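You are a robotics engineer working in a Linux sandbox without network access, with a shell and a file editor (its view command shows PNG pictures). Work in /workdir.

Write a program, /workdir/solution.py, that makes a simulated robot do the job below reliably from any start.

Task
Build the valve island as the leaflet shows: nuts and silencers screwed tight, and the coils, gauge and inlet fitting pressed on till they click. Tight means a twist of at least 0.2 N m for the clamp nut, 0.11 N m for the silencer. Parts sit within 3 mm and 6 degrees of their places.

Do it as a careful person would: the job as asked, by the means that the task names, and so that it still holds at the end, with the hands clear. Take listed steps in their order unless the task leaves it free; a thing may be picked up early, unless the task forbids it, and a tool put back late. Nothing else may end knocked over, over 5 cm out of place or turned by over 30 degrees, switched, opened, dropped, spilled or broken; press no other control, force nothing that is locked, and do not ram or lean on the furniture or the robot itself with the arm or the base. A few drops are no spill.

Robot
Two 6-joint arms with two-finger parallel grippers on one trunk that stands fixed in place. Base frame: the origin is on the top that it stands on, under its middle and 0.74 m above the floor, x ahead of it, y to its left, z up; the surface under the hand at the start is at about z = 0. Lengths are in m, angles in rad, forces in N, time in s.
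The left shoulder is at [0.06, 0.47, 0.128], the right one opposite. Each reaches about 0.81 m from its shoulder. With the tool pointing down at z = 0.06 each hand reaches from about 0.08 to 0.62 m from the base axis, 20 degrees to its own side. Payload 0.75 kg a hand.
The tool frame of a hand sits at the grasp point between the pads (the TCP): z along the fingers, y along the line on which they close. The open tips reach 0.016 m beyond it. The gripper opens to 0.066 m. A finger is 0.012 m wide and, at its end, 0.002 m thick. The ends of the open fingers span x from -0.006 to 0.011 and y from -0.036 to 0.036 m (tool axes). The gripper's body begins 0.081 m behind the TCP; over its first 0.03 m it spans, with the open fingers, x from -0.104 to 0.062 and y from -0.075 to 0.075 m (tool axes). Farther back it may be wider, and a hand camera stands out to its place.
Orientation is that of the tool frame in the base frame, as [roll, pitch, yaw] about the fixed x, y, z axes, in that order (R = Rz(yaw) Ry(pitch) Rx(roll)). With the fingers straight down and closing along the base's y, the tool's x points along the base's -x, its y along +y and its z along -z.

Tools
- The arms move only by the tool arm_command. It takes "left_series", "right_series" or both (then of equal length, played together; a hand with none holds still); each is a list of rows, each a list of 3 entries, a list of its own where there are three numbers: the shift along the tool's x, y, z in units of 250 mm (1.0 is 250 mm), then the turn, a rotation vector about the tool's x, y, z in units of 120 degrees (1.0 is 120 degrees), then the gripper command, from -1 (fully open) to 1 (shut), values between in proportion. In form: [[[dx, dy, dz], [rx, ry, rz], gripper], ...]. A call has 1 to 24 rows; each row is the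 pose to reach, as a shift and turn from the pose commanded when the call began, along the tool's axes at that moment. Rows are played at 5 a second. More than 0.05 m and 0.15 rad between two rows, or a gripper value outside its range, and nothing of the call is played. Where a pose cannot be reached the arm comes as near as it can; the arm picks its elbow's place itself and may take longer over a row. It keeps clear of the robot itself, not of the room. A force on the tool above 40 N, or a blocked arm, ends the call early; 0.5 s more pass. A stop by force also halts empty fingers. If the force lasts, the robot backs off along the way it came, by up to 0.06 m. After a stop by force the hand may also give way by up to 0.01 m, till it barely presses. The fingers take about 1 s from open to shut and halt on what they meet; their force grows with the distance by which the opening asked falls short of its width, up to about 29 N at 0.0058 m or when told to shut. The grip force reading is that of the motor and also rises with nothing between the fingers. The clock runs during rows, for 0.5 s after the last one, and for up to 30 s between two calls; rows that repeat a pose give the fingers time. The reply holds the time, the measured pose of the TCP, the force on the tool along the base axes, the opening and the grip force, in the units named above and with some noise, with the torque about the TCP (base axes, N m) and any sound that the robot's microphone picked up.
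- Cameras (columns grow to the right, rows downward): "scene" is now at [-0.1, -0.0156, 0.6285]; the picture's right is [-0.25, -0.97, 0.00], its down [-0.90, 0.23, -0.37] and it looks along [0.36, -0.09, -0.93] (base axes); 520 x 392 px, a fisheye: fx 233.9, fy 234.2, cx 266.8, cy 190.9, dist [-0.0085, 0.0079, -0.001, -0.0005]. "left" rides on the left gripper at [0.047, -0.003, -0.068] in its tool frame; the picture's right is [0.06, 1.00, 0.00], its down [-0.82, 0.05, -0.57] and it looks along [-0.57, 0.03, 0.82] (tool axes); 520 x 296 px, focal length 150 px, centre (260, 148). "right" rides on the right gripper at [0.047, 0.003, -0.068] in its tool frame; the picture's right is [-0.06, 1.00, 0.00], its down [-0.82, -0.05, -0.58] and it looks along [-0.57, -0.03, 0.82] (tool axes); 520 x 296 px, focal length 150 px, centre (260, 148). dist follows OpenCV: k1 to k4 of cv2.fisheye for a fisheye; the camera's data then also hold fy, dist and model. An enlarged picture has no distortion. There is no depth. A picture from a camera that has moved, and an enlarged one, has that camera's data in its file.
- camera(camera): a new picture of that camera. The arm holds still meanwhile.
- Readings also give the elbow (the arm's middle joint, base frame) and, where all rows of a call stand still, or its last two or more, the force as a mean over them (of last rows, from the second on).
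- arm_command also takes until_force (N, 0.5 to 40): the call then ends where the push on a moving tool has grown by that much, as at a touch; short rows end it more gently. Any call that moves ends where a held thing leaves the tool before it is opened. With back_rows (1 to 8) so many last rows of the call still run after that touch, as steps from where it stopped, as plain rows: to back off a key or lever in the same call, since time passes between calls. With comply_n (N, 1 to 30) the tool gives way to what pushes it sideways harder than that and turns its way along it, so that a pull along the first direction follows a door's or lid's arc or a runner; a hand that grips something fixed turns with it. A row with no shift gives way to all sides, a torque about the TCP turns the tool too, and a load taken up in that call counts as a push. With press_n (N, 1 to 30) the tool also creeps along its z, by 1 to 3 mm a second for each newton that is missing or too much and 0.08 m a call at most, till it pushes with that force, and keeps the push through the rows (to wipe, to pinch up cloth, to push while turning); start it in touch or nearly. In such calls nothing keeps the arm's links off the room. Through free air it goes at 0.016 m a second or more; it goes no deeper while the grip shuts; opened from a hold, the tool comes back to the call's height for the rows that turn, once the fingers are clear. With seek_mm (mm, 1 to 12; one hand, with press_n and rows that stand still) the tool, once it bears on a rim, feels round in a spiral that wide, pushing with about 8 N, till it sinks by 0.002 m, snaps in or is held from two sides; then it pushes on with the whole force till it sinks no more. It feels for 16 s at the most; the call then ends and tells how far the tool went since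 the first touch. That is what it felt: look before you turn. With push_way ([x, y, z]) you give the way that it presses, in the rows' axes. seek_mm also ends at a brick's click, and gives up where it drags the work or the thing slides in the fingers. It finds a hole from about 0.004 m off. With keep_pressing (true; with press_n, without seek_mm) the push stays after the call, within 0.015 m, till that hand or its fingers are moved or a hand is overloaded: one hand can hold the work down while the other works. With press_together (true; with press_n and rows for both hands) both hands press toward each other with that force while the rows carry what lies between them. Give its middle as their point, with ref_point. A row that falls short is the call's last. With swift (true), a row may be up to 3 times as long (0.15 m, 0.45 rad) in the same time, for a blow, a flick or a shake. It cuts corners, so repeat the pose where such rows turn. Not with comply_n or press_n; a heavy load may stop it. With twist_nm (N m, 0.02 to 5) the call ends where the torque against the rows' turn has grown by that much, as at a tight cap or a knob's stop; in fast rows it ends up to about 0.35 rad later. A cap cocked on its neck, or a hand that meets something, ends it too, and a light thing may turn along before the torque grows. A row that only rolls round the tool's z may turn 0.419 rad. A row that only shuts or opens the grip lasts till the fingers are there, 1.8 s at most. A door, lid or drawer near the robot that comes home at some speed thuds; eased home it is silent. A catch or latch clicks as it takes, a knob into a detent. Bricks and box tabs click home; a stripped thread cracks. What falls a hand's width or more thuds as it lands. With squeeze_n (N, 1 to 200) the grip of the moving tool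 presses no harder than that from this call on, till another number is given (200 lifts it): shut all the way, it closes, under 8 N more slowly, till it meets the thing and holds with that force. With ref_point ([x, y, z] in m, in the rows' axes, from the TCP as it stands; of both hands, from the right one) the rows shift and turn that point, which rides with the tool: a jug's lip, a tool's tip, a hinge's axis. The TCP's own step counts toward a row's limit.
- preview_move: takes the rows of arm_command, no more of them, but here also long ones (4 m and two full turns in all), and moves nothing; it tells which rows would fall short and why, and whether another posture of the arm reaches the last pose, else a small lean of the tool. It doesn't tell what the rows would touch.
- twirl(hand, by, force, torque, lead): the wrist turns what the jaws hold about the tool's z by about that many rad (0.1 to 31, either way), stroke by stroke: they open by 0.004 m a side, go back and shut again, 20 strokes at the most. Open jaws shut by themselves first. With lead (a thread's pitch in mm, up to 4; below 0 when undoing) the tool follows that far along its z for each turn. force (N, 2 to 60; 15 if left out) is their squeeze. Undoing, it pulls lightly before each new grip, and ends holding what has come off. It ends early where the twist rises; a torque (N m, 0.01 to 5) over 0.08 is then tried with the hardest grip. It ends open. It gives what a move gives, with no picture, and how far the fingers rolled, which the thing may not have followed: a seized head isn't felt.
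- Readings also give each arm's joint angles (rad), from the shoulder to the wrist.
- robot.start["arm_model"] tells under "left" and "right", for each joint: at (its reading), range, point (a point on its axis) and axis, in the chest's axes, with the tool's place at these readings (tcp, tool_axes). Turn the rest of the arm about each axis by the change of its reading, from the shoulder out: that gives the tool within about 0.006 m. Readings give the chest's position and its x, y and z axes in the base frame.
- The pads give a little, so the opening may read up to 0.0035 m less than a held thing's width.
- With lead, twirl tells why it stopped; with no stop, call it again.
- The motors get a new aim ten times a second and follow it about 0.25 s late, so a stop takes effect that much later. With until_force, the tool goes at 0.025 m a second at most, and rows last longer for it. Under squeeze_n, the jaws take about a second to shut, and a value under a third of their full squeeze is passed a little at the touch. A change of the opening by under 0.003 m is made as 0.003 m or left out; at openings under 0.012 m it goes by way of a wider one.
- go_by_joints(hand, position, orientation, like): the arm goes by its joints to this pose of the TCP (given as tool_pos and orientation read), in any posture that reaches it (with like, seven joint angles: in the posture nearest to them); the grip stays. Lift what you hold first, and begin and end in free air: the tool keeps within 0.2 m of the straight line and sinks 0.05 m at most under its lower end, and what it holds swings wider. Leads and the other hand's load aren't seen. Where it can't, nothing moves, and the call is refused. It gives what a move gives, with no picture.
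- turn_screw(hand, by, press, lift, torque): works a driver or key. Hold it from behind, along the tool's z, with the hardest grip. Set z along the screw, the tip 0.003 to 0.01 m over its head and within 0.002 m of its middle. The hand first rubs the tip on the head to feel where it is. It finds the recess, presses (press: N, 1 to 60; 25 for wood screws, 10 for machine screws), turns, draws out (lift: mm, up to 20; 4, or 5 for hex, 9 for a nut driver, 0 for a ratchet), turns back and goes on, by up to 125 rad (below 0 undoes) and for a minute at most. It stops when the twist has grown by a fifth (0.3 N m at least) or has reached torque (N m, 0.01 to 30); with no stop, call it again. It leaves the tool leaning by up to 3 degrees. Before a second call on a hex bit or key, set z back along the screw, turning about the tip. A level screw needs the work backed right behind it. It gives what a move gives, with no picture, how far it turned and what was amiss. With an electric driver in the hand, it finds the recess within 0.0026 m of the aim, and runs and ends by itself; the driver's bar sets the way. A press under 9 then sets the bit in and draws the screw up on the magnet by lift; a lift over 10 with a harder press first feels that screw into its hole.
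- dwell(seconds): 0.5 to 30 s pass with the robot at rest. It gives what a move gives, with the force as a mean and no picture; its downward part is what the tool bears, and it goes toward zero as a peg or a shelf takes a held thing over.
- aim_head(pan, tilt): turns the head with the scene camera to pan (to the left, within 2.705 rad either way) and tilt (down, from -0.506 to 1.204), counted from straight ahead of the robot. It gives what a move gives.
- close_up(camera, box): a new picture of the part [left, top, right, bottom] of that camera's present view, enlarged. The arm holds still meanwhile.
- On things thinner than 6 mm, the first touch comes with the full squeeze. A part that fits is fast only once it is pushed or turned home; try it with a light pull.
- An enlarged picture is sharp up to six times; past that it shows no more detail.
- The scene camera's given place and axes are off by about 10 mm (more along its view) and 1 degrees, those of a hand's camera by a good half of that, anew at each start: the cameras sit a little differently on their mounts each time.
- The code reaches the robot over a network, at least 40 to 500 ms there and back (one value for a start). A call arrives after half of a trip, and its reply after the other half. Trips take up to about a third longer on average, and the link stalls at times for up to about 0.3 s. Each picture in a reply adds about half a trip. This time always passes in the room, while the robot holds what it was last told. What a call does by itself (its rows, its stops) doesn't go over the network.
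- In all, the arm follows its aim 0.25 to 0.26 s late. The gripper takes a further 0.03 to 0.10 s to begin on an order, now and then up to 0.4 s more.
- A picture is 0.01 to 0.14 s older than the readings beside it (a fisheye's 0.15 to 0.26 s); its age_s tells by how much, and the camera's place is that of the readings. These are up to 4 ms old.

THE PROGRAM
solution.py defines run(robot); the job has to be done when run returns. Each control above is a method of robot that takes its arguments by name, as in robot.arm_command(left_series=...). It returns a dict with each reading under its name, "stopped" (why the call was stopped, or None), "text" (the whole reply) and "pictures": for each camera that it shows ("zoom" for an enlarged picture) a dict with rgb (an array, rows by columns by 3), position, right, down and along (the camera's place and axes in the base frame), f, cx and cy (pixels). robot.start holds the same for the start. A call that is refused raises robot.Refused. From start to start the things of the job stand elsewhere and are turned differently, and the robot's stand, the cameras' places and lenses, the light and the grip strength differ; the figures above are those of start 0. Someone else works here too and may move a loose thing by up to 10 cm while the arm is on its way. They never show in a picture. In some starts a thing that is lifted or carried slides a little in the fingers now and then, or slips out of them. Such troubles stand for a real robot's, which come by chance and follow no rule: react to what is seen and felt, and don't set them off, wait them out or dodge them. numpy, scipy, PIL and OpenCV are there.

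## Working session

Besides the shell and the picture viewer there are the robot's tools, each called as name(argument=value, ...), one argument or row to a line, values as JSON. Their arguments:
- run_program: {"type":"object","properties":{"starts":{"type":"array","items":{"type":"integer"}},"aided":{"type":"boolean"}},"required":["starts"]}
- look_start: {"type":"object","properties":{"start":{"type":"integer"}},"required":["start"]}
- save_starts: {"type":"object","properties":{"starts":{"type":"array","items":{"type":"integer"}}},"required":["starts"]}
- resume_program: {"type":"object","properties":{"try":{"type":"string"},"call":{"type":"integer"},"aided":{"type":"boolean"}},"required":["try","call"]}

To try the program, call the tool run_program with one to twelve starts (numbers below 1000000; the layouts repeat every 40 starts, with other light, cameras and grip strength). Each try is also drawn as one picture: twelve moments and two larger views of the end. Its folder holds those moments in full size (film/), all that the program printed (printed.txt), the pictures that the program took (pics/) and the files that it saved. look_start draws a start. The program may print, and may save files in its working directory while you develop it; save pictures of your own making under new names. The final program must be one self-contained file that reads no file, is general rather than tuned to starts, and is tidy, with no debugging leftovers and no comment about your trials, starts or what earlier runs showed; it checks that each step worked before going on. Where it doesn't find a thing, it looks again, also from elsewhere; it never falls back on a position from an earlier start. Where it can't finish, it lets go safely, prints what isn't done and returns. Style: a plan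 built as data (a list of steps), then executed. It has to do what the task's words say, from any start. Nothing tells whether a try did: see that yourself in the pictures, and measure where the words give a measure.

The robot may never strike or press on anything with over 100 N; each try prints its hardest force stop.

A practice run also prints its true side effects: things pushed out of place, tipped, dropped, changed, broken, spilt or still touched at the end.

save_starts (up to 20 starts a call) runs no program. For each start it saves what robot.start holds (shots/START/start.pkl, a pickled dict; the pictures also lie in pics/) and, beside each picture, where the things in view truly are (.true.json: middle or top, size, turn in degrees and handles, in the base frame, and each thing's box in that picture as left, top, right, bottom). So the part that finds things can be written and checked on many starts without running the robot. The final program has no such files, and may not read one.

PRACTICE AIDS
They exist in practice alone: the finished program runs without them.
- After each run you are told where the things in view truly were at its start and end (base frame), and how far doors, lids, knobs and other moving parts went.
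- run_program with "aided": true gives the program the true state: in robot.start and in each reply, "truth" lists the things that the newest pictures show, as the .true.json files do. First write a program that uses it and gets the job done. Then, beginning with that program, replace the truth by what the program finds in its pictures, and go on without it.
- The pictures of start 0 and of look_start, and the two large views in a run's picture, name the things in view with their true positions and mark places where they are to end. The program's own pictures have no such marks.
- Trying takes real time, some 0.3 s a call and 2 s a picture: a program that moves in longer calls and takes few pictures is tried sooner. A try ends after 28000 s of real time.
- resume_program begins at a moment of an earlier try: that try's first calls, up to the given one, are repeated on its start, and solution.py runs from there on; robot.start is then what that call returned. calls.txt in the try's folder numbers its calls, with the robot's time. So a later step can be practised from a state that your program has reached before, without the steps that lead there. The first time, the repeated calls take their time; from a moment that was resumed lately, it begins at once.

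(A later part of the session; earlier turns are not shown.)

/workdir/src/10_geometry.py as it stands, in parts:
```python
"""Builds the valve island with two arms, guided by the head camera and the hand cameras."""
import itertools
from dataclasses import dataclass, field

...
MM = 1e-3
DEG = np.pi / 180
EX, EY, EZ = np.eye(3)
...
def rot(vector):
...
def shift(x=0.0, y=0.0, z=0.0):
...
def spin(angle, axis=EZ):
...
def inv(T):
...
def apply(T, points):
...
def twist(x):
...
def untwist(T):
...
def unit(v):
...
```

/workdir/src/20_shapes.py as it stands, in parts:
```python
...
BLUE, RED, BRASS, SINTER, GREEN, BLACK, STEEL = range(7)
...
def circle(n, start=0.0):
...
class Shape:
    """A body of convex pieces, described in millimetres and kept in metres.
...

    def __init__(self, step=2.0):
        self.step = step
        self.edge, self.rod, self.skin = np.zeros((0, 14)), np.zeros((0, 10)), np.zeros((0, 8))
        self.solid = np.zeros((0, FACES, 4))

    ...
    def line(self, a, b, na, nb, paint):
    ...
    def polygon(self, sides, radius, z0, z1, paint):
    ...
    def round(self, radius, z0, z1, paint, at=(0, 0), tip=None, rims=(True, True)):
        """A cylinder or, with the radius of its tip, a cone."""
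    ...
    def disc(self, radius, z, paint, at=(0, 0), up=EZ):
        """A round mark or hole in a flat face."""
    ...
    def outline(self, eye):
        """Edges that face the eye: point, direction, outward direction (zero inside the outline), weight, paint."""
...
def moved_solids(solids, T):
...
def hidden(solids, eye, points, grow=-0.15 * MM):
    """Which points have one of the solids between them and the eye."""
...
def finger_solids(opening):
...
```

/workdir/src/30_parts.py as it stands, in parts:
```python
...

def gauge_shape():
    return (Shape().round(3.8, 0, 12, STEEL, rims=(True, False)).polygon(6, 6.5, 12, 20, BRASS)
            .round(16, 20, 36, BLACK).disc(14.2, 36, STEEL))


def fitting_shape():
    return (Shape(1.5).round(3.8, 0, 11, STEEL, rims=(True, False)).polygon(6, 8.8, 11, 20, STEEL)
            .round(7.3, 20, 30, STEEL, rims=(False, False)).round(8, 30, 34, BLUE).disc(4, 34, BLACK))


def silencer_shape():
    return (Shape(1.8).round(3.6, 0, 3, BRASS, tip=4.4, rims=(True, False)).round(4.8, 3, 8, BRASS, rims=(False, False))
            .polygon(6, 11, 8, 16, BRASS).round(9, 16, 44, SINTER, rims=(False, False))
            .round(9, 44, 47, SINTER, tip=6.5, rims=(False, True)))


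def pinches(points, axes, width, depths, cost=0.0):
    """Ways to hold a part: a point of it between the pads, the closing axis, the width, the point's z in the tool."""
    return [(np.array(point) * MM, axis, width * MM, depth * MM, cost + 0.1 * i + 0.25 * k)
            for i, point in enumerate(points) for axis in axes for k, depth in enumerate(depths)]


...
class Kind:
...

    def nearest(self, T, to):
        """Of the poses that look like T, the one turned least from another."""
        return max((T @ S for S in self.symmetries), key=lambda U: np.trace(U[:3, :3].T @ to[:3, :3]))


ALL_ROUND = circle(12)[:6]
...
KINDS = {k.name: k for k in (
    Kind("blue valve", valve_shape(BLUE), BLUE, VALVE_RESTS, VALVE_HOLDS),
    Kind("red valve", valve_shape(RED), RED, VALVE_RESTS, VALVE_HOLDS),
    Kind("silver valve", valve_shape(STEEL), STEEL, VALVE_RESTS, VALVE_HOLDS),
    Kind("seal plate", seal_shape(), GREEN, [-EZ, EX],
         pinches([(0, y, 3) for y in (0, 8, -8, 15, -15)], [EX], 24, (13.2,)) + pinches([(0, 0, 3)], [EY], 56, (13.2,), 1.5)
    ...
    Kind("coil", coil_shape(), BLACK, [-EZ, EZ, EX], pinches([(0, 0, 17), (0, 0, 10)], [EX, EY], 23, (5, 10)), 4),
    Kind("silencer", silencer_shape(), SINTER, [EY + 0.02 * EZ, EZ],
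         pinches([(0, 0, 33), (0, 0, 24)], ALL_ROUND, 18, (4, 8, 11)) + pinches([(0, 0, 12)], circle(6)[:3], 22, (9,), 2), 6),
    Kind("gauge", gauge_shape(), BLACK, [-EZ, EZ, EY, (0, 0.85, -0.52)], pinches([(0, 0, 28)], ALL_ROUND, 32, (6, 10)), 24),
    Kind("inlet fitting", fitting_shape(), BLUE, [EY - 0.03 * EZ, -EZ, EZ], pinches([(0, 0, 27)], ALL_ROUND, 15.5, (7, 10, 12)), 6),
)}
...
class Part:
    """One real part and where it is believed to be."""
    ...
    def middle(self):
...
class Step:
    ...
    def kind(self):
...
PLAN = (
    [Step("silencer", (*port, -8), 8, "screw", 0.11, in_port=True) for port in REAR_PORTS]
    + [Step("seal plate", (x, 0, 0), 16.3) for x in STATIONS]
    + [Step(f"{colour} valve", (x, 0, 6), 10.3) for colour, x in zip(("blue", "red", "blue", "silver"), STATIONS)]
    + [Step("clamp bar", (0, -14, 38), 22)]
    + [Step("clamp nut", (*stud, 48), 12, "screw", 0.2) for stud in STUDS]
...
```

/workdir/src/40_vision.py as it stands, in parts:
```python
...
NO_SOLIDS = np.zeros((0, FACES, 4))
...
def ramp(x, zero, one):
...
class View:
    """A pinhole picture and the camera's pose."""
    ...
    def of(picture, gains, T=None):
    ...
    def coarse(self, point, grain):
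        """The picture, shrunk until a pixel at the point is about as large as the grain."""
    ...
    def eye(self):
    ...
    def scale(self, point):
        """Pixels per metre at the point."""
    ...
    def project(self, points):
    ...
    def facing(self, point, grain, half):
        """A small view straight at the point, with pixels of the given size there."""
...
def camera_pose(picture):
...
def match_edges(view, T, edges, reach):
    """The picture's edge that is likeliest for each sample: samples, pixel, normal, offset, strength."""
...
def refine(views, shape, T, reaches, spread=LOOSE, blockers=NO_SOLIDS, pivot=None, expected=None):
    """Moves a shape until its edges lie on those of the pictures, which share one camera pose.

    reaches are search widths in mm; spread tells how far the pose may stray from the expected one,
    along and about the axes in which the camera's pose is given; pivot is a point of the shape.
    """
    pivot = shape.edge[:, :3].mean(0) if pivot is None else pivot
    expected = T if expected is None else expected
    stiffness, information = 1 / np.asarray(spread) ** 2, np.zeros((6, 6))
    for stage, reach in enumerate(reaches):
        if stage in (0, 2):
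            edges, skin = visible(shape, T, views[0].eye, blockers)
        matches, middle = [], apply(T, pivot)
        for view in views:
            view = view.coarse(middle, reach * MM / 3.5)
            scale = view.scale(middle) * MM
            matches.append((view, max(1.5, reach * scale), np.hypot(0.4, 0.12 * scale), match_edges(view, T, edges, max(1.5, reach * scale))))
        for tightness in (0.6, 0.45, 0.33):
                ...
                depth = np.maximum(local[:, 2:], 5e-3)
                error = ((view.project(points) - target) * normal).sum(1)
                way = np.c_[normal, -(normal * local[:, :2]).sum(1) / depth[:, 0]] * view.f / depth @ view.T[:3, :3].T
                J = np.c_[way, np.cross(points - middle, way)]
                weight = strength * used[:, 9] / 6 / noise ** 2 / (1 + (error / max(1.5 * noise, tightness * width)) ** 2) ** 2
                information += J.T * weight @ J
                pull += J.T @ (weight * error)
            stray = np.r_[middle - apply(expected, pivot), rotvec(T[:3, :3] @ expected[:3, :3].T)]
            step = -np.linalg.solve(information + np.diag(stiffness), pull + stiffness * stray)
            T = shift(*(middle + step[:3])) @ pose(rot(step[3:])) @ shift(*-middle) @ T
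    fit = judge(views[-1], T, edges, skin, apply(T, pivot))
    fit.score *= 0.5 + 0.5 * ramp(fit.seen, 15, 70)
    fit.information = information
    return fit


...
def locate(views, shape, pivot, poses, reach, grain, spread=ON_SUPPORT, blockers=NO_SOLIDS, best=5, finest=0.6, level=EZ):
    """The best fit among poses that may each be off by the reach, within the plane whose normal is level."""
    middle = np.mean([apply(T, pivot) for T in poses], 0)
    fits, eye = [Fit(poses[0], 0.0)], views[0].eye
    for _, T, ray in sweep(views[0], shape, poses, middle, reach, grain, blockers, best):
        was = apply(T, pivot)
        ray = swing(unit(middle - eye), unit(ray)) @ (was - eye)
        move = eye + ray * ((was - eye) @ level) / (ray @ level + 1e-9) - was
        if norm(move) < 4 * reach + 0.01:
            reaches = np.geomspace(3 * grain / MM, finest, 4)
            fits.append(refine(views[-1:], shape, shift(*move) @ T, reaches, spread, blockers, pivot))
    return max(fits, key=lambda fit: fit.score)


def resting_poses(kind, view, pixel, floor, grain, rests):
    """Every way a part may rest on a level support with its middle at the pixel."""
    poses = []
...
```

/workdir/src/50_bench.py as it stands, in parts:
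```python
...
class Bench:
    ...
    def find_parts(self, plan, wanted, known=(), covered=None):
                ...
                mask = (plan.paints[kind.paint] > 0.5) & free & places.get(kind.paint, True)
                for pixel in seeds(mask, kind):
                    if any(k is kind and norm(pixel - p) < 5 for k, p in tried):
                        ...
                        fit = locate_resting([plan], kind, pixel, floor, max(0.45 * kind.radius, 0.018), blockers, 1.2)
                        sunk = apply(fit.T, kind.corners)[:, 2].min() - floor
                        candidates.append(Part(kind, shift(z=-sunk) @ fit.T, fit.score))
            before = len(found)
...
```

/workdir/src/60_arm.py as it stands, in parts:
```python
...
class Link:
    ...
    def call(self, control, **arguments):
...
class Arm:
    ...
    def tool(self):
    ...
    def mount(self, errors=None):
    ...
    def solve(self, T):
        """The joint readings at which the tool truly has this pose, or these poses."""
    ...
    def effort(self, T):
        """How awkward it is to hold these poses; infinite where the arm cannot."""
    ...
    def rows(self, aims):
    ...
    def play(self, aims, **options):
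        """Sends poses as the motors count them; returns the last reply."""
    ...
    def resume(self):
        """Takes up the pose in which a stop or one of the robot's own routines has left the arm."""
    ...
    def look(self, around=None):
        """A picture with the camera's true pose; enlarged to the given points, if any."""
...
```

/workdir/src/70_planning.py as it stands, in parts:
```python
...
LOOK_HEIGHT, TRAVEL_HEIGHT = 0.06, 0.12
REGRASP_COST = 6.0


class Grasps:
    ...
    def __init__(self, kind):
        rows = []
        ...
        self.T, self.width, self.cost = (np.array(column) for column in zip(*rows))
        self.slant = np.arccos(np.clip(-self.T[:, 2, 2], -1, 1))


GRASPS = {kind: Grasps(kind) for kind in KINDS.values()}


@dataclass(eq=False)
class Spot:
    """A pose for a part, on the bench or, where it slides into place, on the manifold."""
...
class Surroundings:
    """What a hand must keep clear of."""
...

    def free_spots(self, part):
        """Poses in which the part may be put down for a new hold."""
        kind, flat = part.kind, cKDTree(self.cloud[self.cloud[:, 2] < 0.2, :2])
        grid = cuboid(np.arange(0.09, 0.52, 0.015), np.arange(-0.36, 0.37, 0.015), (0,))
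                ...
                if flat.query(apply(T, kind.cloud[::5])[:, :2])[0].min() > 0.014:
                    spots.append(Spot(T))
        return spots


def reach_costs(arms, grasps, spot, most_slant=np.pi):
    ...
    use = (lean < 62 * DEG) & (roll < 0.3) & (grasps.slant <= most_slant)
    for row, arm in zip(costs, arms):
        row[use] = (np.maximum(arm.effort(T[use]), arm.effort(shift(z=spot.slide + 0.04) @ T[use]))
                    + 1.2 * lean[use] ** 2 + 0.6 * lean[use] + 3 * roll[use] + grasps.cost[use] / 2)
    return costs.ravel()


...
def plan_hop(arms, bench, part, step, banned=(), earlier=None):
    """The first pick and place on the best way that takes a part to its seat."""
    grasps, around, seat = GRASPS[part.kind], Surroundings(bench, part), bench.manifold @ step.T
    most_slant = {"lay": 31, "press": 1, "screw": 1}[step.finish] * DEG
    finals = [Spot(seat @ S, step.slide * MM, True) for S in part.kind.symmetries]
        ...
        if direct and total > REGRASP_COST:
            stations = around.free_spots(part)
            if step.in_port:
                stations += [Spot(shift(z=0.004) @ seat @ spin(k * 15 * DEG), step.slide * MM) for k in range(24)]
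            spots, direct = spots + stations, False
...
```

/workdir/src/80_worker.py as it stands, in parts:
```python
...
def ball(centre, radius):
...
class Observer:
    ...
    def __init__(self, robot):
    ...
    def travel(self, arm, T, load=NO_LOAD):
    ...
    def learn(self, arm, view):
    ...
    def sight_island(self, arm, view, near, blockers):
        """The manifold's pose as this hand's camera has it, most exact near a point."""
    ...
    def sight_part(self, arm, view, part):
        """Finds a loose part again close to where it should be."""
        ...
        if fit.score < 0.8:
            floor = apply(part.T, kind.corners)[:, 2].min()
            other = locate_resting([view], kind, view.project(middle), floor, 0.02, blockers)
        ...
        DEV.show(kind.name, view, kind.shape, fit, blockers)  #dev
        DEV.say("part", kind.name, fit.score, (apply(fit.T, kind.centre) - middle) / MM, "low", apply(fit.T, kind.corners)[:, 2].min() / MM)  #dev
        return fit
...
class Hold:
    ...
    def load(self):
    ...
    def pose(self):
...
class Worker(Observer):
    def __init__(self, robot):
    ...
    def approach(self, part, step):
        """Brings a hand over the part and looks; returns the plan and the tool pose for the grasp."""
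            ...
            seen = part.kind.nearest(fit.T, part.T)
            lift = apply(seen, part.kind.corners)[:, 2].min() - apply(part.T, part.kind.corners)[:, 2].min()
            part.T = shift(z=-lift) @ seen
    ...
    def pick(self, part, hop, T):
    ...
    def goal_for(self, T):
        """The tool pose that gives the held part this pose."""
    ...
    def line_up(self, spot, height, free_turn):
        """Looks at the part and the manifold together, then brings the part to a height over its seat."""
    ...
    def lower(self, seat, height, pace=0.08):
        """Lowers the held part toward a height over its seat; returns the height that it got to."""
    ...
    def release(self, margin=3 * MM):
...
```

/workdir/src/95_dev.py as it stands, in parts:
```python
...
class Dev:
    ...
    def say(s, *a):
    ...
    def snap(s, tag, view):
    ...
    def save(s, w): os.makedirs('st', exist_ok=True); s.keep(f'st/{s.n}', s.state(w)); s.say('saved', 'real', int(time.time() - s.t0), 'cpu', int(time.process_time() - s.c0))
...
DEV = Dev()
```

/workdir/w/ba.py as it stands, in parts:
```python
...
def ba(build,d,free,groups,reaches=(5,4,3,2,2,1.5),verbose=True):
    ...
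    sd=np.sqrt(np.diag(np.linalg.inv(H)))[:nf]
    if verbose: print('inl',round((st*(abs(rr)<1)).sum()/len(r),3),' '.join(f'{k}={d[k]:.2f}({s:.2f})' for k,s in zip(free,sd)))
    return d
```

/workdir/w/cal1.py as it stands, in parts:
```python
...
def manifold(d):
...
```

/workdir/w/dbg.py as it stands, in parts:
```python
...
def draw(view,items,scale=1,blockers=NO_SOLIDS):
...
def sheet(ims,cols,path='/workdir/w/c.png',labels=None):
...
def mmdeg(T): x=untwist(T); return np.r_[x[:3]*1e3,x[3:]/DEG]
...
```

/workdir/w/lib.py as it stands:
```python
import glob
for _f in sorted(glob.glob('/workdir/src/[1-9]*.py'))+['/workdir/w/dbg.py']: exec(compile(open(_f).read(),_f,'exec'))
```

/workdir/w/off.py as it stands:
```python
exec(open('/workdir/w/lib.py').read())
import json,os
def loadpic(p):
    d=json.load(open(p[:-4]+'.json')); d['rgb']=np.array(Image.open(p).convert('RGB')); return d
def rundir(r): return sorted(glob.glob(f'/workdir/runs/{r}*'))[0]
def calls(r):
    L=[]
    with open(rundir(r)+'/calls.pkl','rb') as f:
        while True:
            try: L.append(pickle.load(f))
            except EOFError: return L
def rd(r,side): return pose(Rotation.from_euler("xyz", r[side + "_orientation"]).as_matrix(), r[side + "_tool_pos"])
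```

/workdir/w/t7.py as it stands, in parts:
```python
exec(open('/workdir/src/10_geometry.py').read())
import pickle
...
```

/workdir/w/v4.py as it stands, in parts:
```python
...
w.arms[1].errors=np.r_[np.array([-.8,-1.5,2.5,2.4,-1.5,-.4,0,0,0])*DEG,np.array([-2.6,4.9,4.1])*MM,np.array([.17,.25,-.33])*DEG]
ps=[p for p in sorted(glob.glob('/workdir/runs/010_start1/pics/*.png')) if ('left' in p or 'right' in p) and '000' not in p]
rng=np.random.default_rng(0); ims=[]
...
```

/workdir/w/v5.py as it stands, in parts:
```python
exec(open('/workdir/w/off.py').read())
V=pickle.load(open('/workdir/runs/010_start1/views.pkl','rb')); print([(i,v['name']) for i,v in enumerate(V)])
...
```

View /workdir/w/c.png

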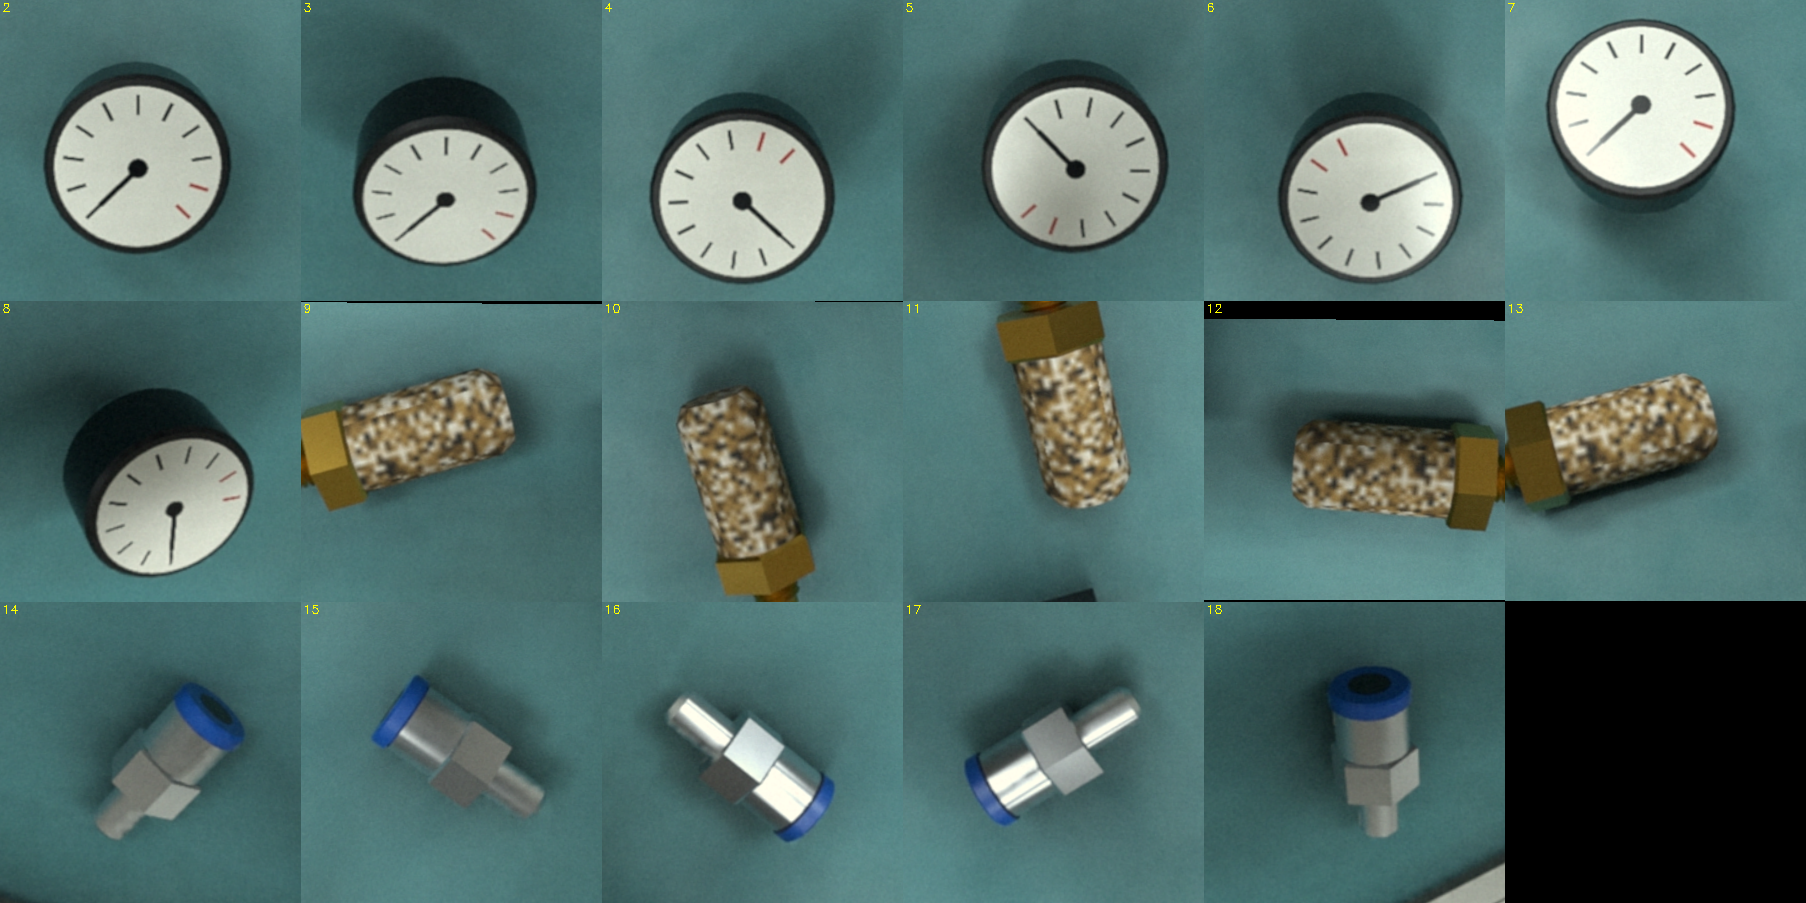

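```bash
cd /workdir && cat > w/ba2.py <<'EOF'
exec(open('/workdir/w/off.py').read())
def ba(build,d,free,T,views,reaches=(1.5,1.2,.9,.7,.5,.4,.4),cam=(.7*MM,.25*DEG),common=True):
    """views: list of dict(view,block,D) ; object pose in view k = T@twist(D_k)"""
    d=dict(d); nf=len(free)
    for v in views: v.setdefault('D',np.zeros(6))
    for reach in reaches:
        sh=build(d); shs=[build({**d,k:d[k]+1e-3}) for k in free]; N=nf+6+6*len(views); rows=[]
        for vi,v in enumerate(views):
            view=v['view']; Tv=v.get('T',T)@twist(v['D']); eye=apply(inv(Tv),view.eye); E=sh.outline(eye); dP=[]
            for s2 in shs:
                E1=s2.outline(eye); dP.append((E1[:,:3]-E[:,:3])/1e-3 if E1.shape==E.shape else 0*E[:,:3])
            ok=~hidden(sh.solid,eye,E[:,:3])&~hidden(moved_solids(v.get('block',NO_SOLIDS),inv(Tv)),eye,E[:,:3],.5*MM)
            E=np.c_[E,np.arange(len(E))][ok]; mid=Tv[:3,3]; view=view.coarse(mid,reach*MM/4); sc=view.scale(mid)*MM
            used,e,n,off,st=match_edges(view,Tv,E,max(1.5,reach*sc)); i=used[:,-1].astype(int); P=used[:,:3]
            Q=apply(inv(view.T)@Tv,P); r=-off/sc
            go=(np.c_[n,-(n*Q[:,:2]).sum(1)/Q[:,2]]*(view.f/Q[:,2:]))@(inv(view.T)@Tv)[:3,:3]/sc
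            J=np.zeros((len(i),N)); J[:,nf+6+6*vi:nf+12+6*vi]=np.c_[go,np.cross(P,go)]
            if 'T' not in v: J[:,nf:nf+6]=np.c_[go,np.cross(P,go)]
            for k in range(nf): J[:,k]=(go*dP[k][i]).sum(1)
            rows.append((J,r,st*used[:,9]/2))
        J,r,st=[np.concatenate(a) for a in zip(*rows)]; x=np.zeros(N)
        pr=np.r_[[1.]*nf,[1e2]*3,[1.]*3,np.concatenate([1/np.repeat((.02,.3) if 'T' in v else cam,3)**2 for v in views])]; x0=np.r_[np.zeros(nf+6),np.concatenate([v['D'] for v in views])]
        for it in range(6):
            rr=r+J@x; w=st/.15**2/(1+(rr/max(.2,reach*.6/(1+it*.3)))**2)**2
            H=(J*w[:,None]).T@J+np.diag(pr); x=-np.linalg.solve(H,J.T@(w*r)+pr*x0)
        for k in range(nf): d[free[k]]+=x[k]
        T=T@twist(x[nf:nf+6])
        for vi,v in enumerate(views): v['D']=v['D']+x[nf+6+6*vi:nf+12+6*vi]
    sd=np.sqrt(np.diag(np.linalg.inv(H)))[:nf]
    print('inl',round((st*(abs(rr)<.25)).sum()/st.sum(),3),' '.join(f'{k}={d[k]:.2f}({s:.2f})' for k,s in zip(free,sd)),mmdeg(T))
    return d,T
def pics(r): return [p for p in sorted(glob.glob(rundir(r)+'/pics/*.png')) if '/000_' not in p]
def crop(view,sh,T,c,px=.2,half=150):
    s=view.facing(apply(T,c),px*MM,half); return draw(s,[(sh,T)])
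EOF
cat > w/v6.py <<'EOF'
exec(open('/workdir/w/ba2.py').read())
os.chdir('/workdir/w'); DEV.echo=False
class R: start=pickle.load(open('/workdir/shots/1/start.pkl','rb'))
w=Worker(R); w.bench.manifold=pose(rot(EZ*-91.4*DEG),(.2607,-.0542,.032))
ps=[p for p in pics('010') if 'left' in p or 'right' in p]
for k,p in enumerate(ps):
    arm=w.arms[k//6]; pic=loadpic(p); w.link.readings[arm.side+'_opening']=(.066,.03,.066,.03,.066,.045)[k%6]
    arm.read=camera_pose(pic)@inv(arm.stated_mount)
    w.learn(arm,View.of(pic,w.link.gains[arm.side],arm.tool@arm.mount()))
V=pickle.load(open('/workdir/runs/010_start1/views.pkl','rb')); zs=[p for p in pics('010') if 'zoom' in p][8:]; print(len(zs),len(V)); out=[]
for v,p in zip(V,zs):
    pic=loadpic(p); arm.read=camera_pose(pic)@inv(arm.stated_mount); out.append((v['name'],p,arm.tool@arm.mount(),arm.tool,v['P']))
pickle.dump((out,w.link.gains,w.bench.manifold),open('/workdir/w/cu.pkl','wb'))
EOF
export OMP_NUM_THREADS=1 OPENBLAS_NUM_THREADS=1; python3 w/v6.py
cat > w/v7.py <<'EOF'
exec(open('/workdir/w/ba2.py').read())
out,gains,M=pickle.load(open('/workdir/w/cu.pkl','rb')); ims=[]
def get(name): return [dict(view=View.of(loadpic(p),gains['right'],C),block=moved_solids(finger_solids(.066),tool),P=P) for n,p,C,tool,P in out if n==name]
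def init(vs,kind,rests):
    best=None
    for v in vs[:3]:
        poses=resting_poses(kind,v['view'],v['view'].project(v['P']),0,.9*MM,rests); f=locate([v['view']],kind.shape,kind.centre,poses,.018,.9*MM,blockers=v['block'],best=8)
        if best is None or f.score>best.score: best=f
    T=best.T
    for v in vs:
        f=locate([v['view']],kind.shape,kind.centre,[T],.006,.7*MM,[.01]*3+[.01]*3,v['block']); v['D']=untwist(inv(T)@f.T)
    print(kind.name,best.score,[np.round(v['D'][:3]*1e3,1) for v in vs]); return T
def gauge(d): return Shape().round(3.8,0,12,STEEL,rims=(True,False)).polygon(6,6.5,12,20,BRASS).round(d['R'],d['z0'],36,BLACK).disc(d['r'],36,STEEL).disc(d['h'],36.4,BLACK)
def fit(d): return (Shape(1.5).round(d['rt'],0,d['zc'],STEEL,tip=d['rs'],rims=(True,False)).round(d['rs'],d['zc'],d['z1'],STEEL,rims=(False,False)).polygon(6,d['H'],d['z1'],d['z2'],STEEL).round(d['rb'],d['z2'],d['z3'],STEEL,rims=(False,False)).round(d['rc'],d['z3'],d['L'],BLUE).disc(d['rh'],d['L'],BLACK))
def sil(d): return (Shape(1.8).round(d['rt'],0,d['zc'],BRASS,tip=d['rs'],rims=(True,False)).round(d['rs'],d['zc'],d['z1'],BRASS,rims=(False,False)).polygon(6,d['H'],d['z1'],d['z2'],BRASS).round(d['rb'],d['z2'],d['z3'],SINTER,rims=(False,False)).round(d['rb'],d['z3'],d['L'],SINTER,tip=d['re'],rims=(False,True)))
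ROLLS=[np.array([np.cos(a),np.sin(a),0]) for a in np.arange(4)*15*DEG]
for name,build,d,rests in (('gauge',gauge,dict(R=17,z0=22,r=15.3,h=1.7),[-EZ]),('inlet fitting',fit,dict(rt=2.8,zc=1.5,rs=3.7,z1=11,H=8.5,z2=20,rb=7,z3=30,rc=7.6,L=33,rh=4),ROLLS),('silencer',sil,dict(rt=3.6,zc=2,rs=4.6,z1=8,H=11,z2=16,rb=8.6,z3=44,L=47,re=6.5),ROLLS)):
    vs=get(name); k=KINDS[name]; k.shape=build(d); T=init(vs,k,rests)
    d,T=ba(build,d,list(d),T,vs); ims+=[crop(v['view'],build(d),T@twist(v['D']),k.centre) for v in vs]
sheet(ims,6)
EOF
python3 w/v7.py
```

```text
25 25
gauge 0.6703087564225725 [array([ 1.6,  1.9, -8. ]), array([ 4.7,  2.5, -6.9]), array([ 0.2, -1.5, -7.5]), array([-2.2,  2.9, -7.4]), array([-2.5, -0.9, -7.6]), array([-3.7,  1.2, -5.6]), array([ 6.8,  0.2, -5.8])]
inl 0.84 R=15.74(0.07) z0=20.66(0.09) r=14.13(0.07) h=1.54(0.03) [ 373.04 -258.79    0.4     0.01   -0.62   21.29]
inlet fitting 0.725241574584144 [array([-0., -0., -0.]), array([ 0.2, -0.4, -0.8]), array([ 0.4,  0.3, -0.3]), array([ 1.4,  0.2, -1. ]), array([ 0.3, -0.4, -1.3])]
inl 0.904 rt=3.96(0.12) zc=1.34(0.99) rs=3.91(0.04) z1=10.72(0.10) H=8.49(0.05) z2=19.27(0.13) rb=7.01(0.05) z3=29.35(0.17) rc=6.96(0.06) L=32.88(0.18) rh=3.89(0.05) [ 498.72 -256.69    8.33 -119.27   14.88  119.94]
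silencer 0.7566199309906078 [array([ 0.1, -0. , -0. ]), array([ 0.4, -1. , -0.7]), array([ 0.1,  0.3, -1.1]), array([ 0.3, -1. , -1.3]), array([-2.7,  1.8,  0.5])]
inl 0.922 rt=3.69(0.08) zc=2.81(0.52) rs=4.49(0.09) z1=8.06(0.09) H=10.92(0.08) z2=15.99(0.14) rb=8.94(0.07) z3=43.93(0.34) L=47.05(0.34) re=6.70(0.10) [ 198.72 -541.43    7.95  -67.67   70.94   65.96]
```

View /workdir/w/c.png

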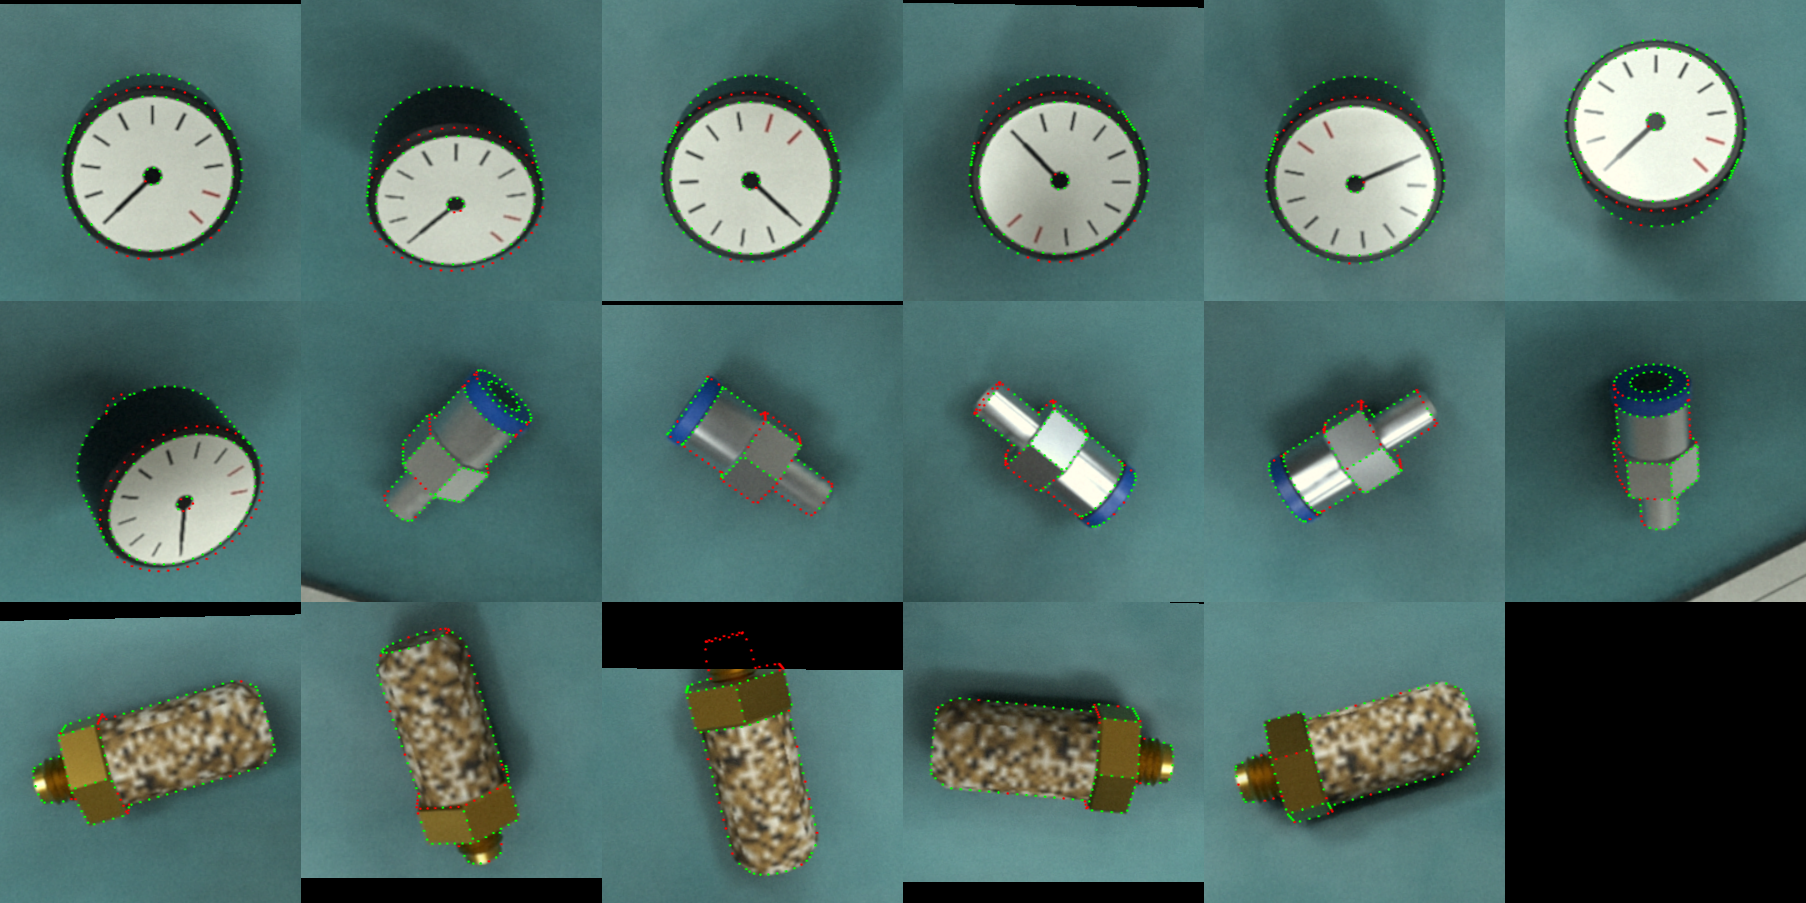

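```bash
cd /workdir && python3 - <<'EOF'
s=open('src/30_parts.py').read()
old=s[s.index("def gauge_shape"):s.index("def pinches")]
new='''def gauge_shape():
    return (Shape(rolls=True).round(3.9, 0, 12, STEEL, rims=(True, False)).round(6, 12, 20.5, BRASS, rims=(True, False))
            .round(16, 20.5, 35.2, BLACK).round(14.4, 35.2, 36, STEEL, rims=(False, True)).disc(1.55, 36.7, BLACK))


def fitting_shape():
    return (Shape(1.5, rolls=True).round(3, 0, 1.3, STEEL, tip=3.9, rims=(True, False))
            .round(3.9, 1.3, 11, STEEL, rims=(False, False)).polygon(6, 8.5, 11, 19.5, STEEL)
            .round(7, 19.5, 29.6, STEEL, rims=(False, False)).round(7, 29.6, 33.1, BLUE).disc(3.9, 33.1, BLACK))


def silencer_shape():
    return (Shape(1.8, rolls=True).round(3.7, 0, 2.8, BRASS, tip=4.4, rims=(True, False))
            .round(4.6, 2.8, 8, BRASS, rims=(False, False)).polygon(6, 11, 8, 16, BRASS)
            .round(9, 16, 44, SINTER, rims=(False, False)).round(9, 44, 47, SINTER, tip=6.7, rims=(False, True)))


'''
s=s.replace(old,new)
s=s.replace("[EY + 0.02 * EZ, EZ],","[EY, EZ],").replace("[EY - 0.03 * EZ, -EZ, EZ]","[EY, -EZ, EZ]").replace("ALL_ROUND, 15.5, (7, 10, 12)","ALL_ROUND, 14, (7, 10, 12)").replace("[(0, 0, 27)], ALL","[(0, 0, 26)], ALL")
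s=s.replace("pinches([(0, 0, 12)], circle(6)[:3], 22, (9,), 2)","pinches([(0, 0, 12)], ALL_ROUND, 20, (9,), 2)")
s=s.replace('''    def nearest(self, T, to):''','''    def lowest(self, T):
        """The height of what it rests on; the corners of a hexagon on a round body do not count."""
        return apply(T, self.corners)[:, 2].min() + 1.2 * MM * (self.turns == 6 and abs(T[2, 2]) < 0.5)

    def nearest(self, T, to):''')
open('src/30_parts.py','w').write(s)
s=open('src/20_shapes.py').read()
s=s.replace('''    def __init__(self, step=2.0):
        self.step = step
''','''    def __init__(self, step=2.0, rolls=False):
        self.step, self.rolls = step, rolls     # one that rolls may lie at any turn about its z
''')
open('src/20_shapes.py','w').write(s)
s=open('src/40_vision.py').read()
s=s.replace('''    stiffness, information = 1 / np.asarray(spread) ** 2, np.zeros((6, 6))
''','''    stiffness, information = np.diag(1 / np.asarray(spread) ** 2), np.zeros((6, 6))
    if shape.rolls:
        across = np.eye(3) - np.outer(T[:3, 2], T[:3, 2])
        stiffness[3:, 3:] = across @ stiffness[3:, 3:] @ across + 20 * np.eye(3)
''')
s=s.replace("np.linalg.solve(information + np.diag(stiffness), pull + stiffness * stray)","np.linalg.solve(information + stiffness, pull + stiffness @ stray)")
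s=s.replace('''            fits.append(refine(views[-1:], shape, shift(*move) @ T, reaches, spread, blockers, pivot))
    return max(fits, key=lambda fit: fit.score)
''','''            fits.append(refine(views[-1:], shape, shift(*move) @ T, reaches, spread, blockers, pivot))
    if shape.rolls and len(fits) > 1:
        T = max(fits, key=lambda fit: fit.score).T
        fits += [refine(views[-1:], shape, T @ spin(k * 15 * DEG), reaches[1:], spread, blockers, pivot) for k in (-1, 1, 2)]
    return max(fits, key=lambda fit: fit.score)
''')
open('src/40_vision.py','w').write(s)
s=open('src/50_bench.py').read()
s=s.replace("""sunk = apply(fit.T, kind.corners)[:, 2].min() - floor
                        candidates.append(Part(kind, shift(z=-sunk) @ fit.T, fit.score))""","candidates.append(Part(kind, shift(z=floor - kind.lowest(fit.T)) @ fit.T, fit.score))")
open('src/50_bench.py','w').write(s)
s=open('src/80_worker.py').read()
s=s.replace("floor = apply(part.T, kind.corners)[:, 2].min()","floor = kind.lowest(part.T)")
s=s.replace("lift = apply(seen, part.kind.corners)[:, 2].min() - apply(part.T, part.kind.corners)[:, 2].min()","lift = part.kind.lowest(seen) - part.kind.lowest(part.T)")
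s=s.replace('"low", apply(fit.T, kind.corners)[:, 2].min() / MM','"low", kind.lowest(fit.T) / MM')
open('src/80_worker.py','w').write(s)
s=open('src/70_planning.py').read()
s=s.replace('''        self.slant = np.arccos(np.clip(-self.T[:, 2, 2], -1, 1))
''','''        self.slant = np.arccos(np.clip(-self.T[:, 2, 2], -1, 1))

    def turned(self, U):
        other = copy.copy(self)
        other.T = U @ self.T
        return other
''')
s=s.replace('''    for row, arm in zip(costs, arms):
        row[use] = (np.maximum(arm.effort(T[use]), arm.effort(shift(z=spot.slide + 0.04) @ T[use]))
                    + 1.2 * lean[use] ** 2 + 0.6 * lean[use] + 3 * roll[use] + grasps.cost[use] / 2)''','''    slope = np.arccos(np.clip(T[:, 2, :3] @ TO_CAMERA, -1, 1))
    plain = 1.2 * lean ** 2 + 0.6 * lean + 3 * roll + grasps.cost / 2 + 4 * (spot.slide > 0) * ramp(slope, 0.55, 1.4)
    for row, arm in zip(costs, arms):
        row[use] = np.maximum(arm.effort(T[use]), arm.effort(shift(z=spot.slide + 0.04) @ T[use])) + plain[use]''')
s=s.replace("REGRASP_COST = 6.0\n","REGRASP_COST = 6.0\nTO_CAMERA = unit(np.array([0.047, 0, -0.08]))     # from between the fingertips, in the tool's axes\n")
s=s.replace('''    grasps, around, seat = GRASPS[part.kind], Surroundings(bench, part), bench.manifold @ step.T
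''','''    lying = part.kind.shape.rolls and abs(part.T[2, 2]) < 0.98
    roll = spin(lying * np.arctan2(part.T[2, 0], -part.T[2, 1]))
    grasps, around, seat = GRASPS[part.kind].turned(roll), Surroundings(bench, part), bench.manifold @ step.T
''')
s=s.replace("            stations = around.free_spots(part)\n","            stations = [Spot(T @ inv(roll)) for T in around.free_poses(part.kind)]\n")
s=s.replace("    def free_spots(self, part):","    def free_poses(self, kind):").replace("        kind, flat = part.kind, cKDTree(","        flat = cKDTree(").replace("spots.append(Spot(T))","spots.append(T)").replace("Poses in which the part may","Poses in which a part may")
s=s.replace("Spot(shift(z=0.004) @ seat @ spin(k * 15 * DEG), step.slide * MM)","Spot(seat @ spin(k * 15 * DEG), step.slide * MM)")
open('src/70_planning.py','w').write(s)
s=open('src/10_geometry.py').read()
s=s.replace("import itertools\n","import copy\nimport itertools\n")
open('src/10_geometry.py','w').write(s)
EOF
cat > w/xc.py <<'EOF'
def carry(w,part,step):
    hop,T=w.approach(part,step); w.pick(part,hop,T); arm=hop.arm; spot=hop.spot
    w.travel(arm,w.goal_for(shift(z=spot.slide+.016)@spot.T),w.hold.load); return hop
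def side(w,arm,P,tag):
    DEV.snap(tag,arm.look(ball(P,.035)))
def result(w,arm,part,step):
    P=apply(w.bench.manifold@step.T,part.kind.centre)
    v=arm.look(ball(P,.05)); f=w.sight_part(arm,v,part); M=w.sight_island(arm,v,P,moved_solids(part.kind.shape.solid,f.T))
    DEV.say('result',DEV.mmdeg(inv(M@step.T)@part.kind.nearest(f.T,M@step.T))); part.T=w.bench.manifold@inv(M)@f.T
def press(w,seat,n,rows=8,**o):
    arm=w.hold.arm; way=(arm.tool[:3,:3].T@-EZ).tolist()
    arm.play([arm.aim]*rows,press_n=n,push_way=way,**o); DEV.say('pressed',n,DEV.mmdeg(inv(seat)@w.hold.pose),w.link.readings[arm.side+'_ft_force'])
EOF
cat > w/x4.py <<'EOF'
def run(robot):
  w=DEV.load(robot,'/workdir/runs/012_start1/st/38.pkl'); b=w.bench
  try:
    step=PLAN[1]
    part=max((p for p in b.loose if p.kind is step.kind),key=lambda p:p.middle[0])
    hop=carry(w,part,step); arm=hop.arm; spot=hop.spot
    w.line_up(spot,spot.slide+.003,True); seat=w.line_up(spot,spot.slide+.003,True)
    h=w.lower(seat,spot.slide-.004); side(w,arm,seat[:3,3]+EZ*.02,'in1')
    press(w,seat,8,2,seek_mm=4); side(w,arm,seat[:3,3]+EZ*.02,'in2')
    w.release(); side(w,arm,seat[:3,3]+EZ*.02,'rel'); arm.line(shift(z=.05)@arm.tool); result(w,arm,part,step)
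    DEV.save(w)
    hop,T=w.approach(part,step); w.pick(part,hop,T); arm=hop.arm
    for k in range(3):
        r=w.link.call('twirl',hand=arm.side,by=6.3,force=20,torque=.18,lead=1.0); arm.resume(); DEV.say(DEV.mmdeg(inv(seat)@w.hold.pose),arm.opening); side(w,arm,seat[:3,3]+EZ*.02,'tw')
    w.release(); arm.line(shift(z=.05)@arm.tool); result(w,arm,part,step)
  except Exception: DEV.say(traceback.format_exc())
EOF
./build.sh dev w/xc.py w/x4.py
```

```text
1922 solution.py
```

resume_program(
  try="012_start1",
  call=38,
)

```text
start 1: the program ran to its end; ended at 355 s after 39 calls; force stops 0; side effects: none; picture: runs/013_start1/film.png
truly, at the start (base frame, m): clamp bar middle [0.39, 0.14, 0.005], turned 77.0 degrees; seal plate middle [0.23, 0.337, 0.017], turned -90.0 degrees; blue valve middle [0.325, -0.067, 0.028], turned -30.0 degrees; seal plate middle [0.23, 0.289, 0.017], turned -90.0 degrees; red valve middle [0.154, -0.073, 0.028], turned -45.0 degrees; seal plate middle [0.23, 0.241, 0.017], turned -90.0 degrees; blue valve middle [0.08, 0.034, 0.028], turned 14.0 degrees; seal plate middle [0.23, 0.193, 0.017], turned -90.0 degrees; silver valve middle [0.153, 0.179, 0.028], turned -74.0 degrees; solenoid coil middle [0.418, -0.118, 0.013], turned 100.0 degrees; solenoid coil middle [0.302, -0.436, 0.013], turned 135.0 degrees; solenoid coil middle [0.482, -0.181, 0.013], turned 37.0 degrees; solenoid coil middle [0.463, -0.467, 0.013], turned 23.0 degrees; clamp nut middle [0.365, -0.001, 0.008], turned 85.0 degrees; clamp nut middle [0.143, 0.044, 0.008], turned 115.0 degrees; silencer middle [0.204, -0.519, 0.009], turned 178.0 degrees
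truly, at the end (base frame, m): clamp bar middle [0.39, 0.14, 0.005], turned 77.0 degrees; seal plate middle [0.23, 0.337, 0.017], turned -90.0 degrees; blue valve middle [0.325, -0.067, 0.028], turned -30.0 degrees; seal plate middle [0.23, 0.289, 0.017], turned -90.0 degrees; red valve middle [0.154, -0.073, 0.028], turned -45.0 degrees; seal plate middle [0.23, 0.241, 0.017], turned -90.0 degrees; blue valve middle [0.08, 0.034, 0.028], turned 14.0 degrees; seal plate middle [0.23, 0.193, 0.017], turned -90.0 degrees; silver valve middle [0.153, 0.179, 0.028], turned -74.0 degrees; solenoid coil middle [0.418, -0.118, 0.013], turned 100.0 degrees; solenoid coil middle [0.302, -0.436, 0.013], turned 135.0 degrees; solenoid coil middle [0.482, -0.181, 0.013], turned 37.0 degrees; solenoid coil middle [0.463, -0.467, 0.013], turned 23.0 degrees; clamp nut middle [0.365, -0.001, 0.008], turned 85.0 degrees; clamp nut middle [0.143, 0.044, 0.008], turned 115.0 degrees; silencer middle [0.204, -0.519, 0.009], turned 178.0 degrees
```

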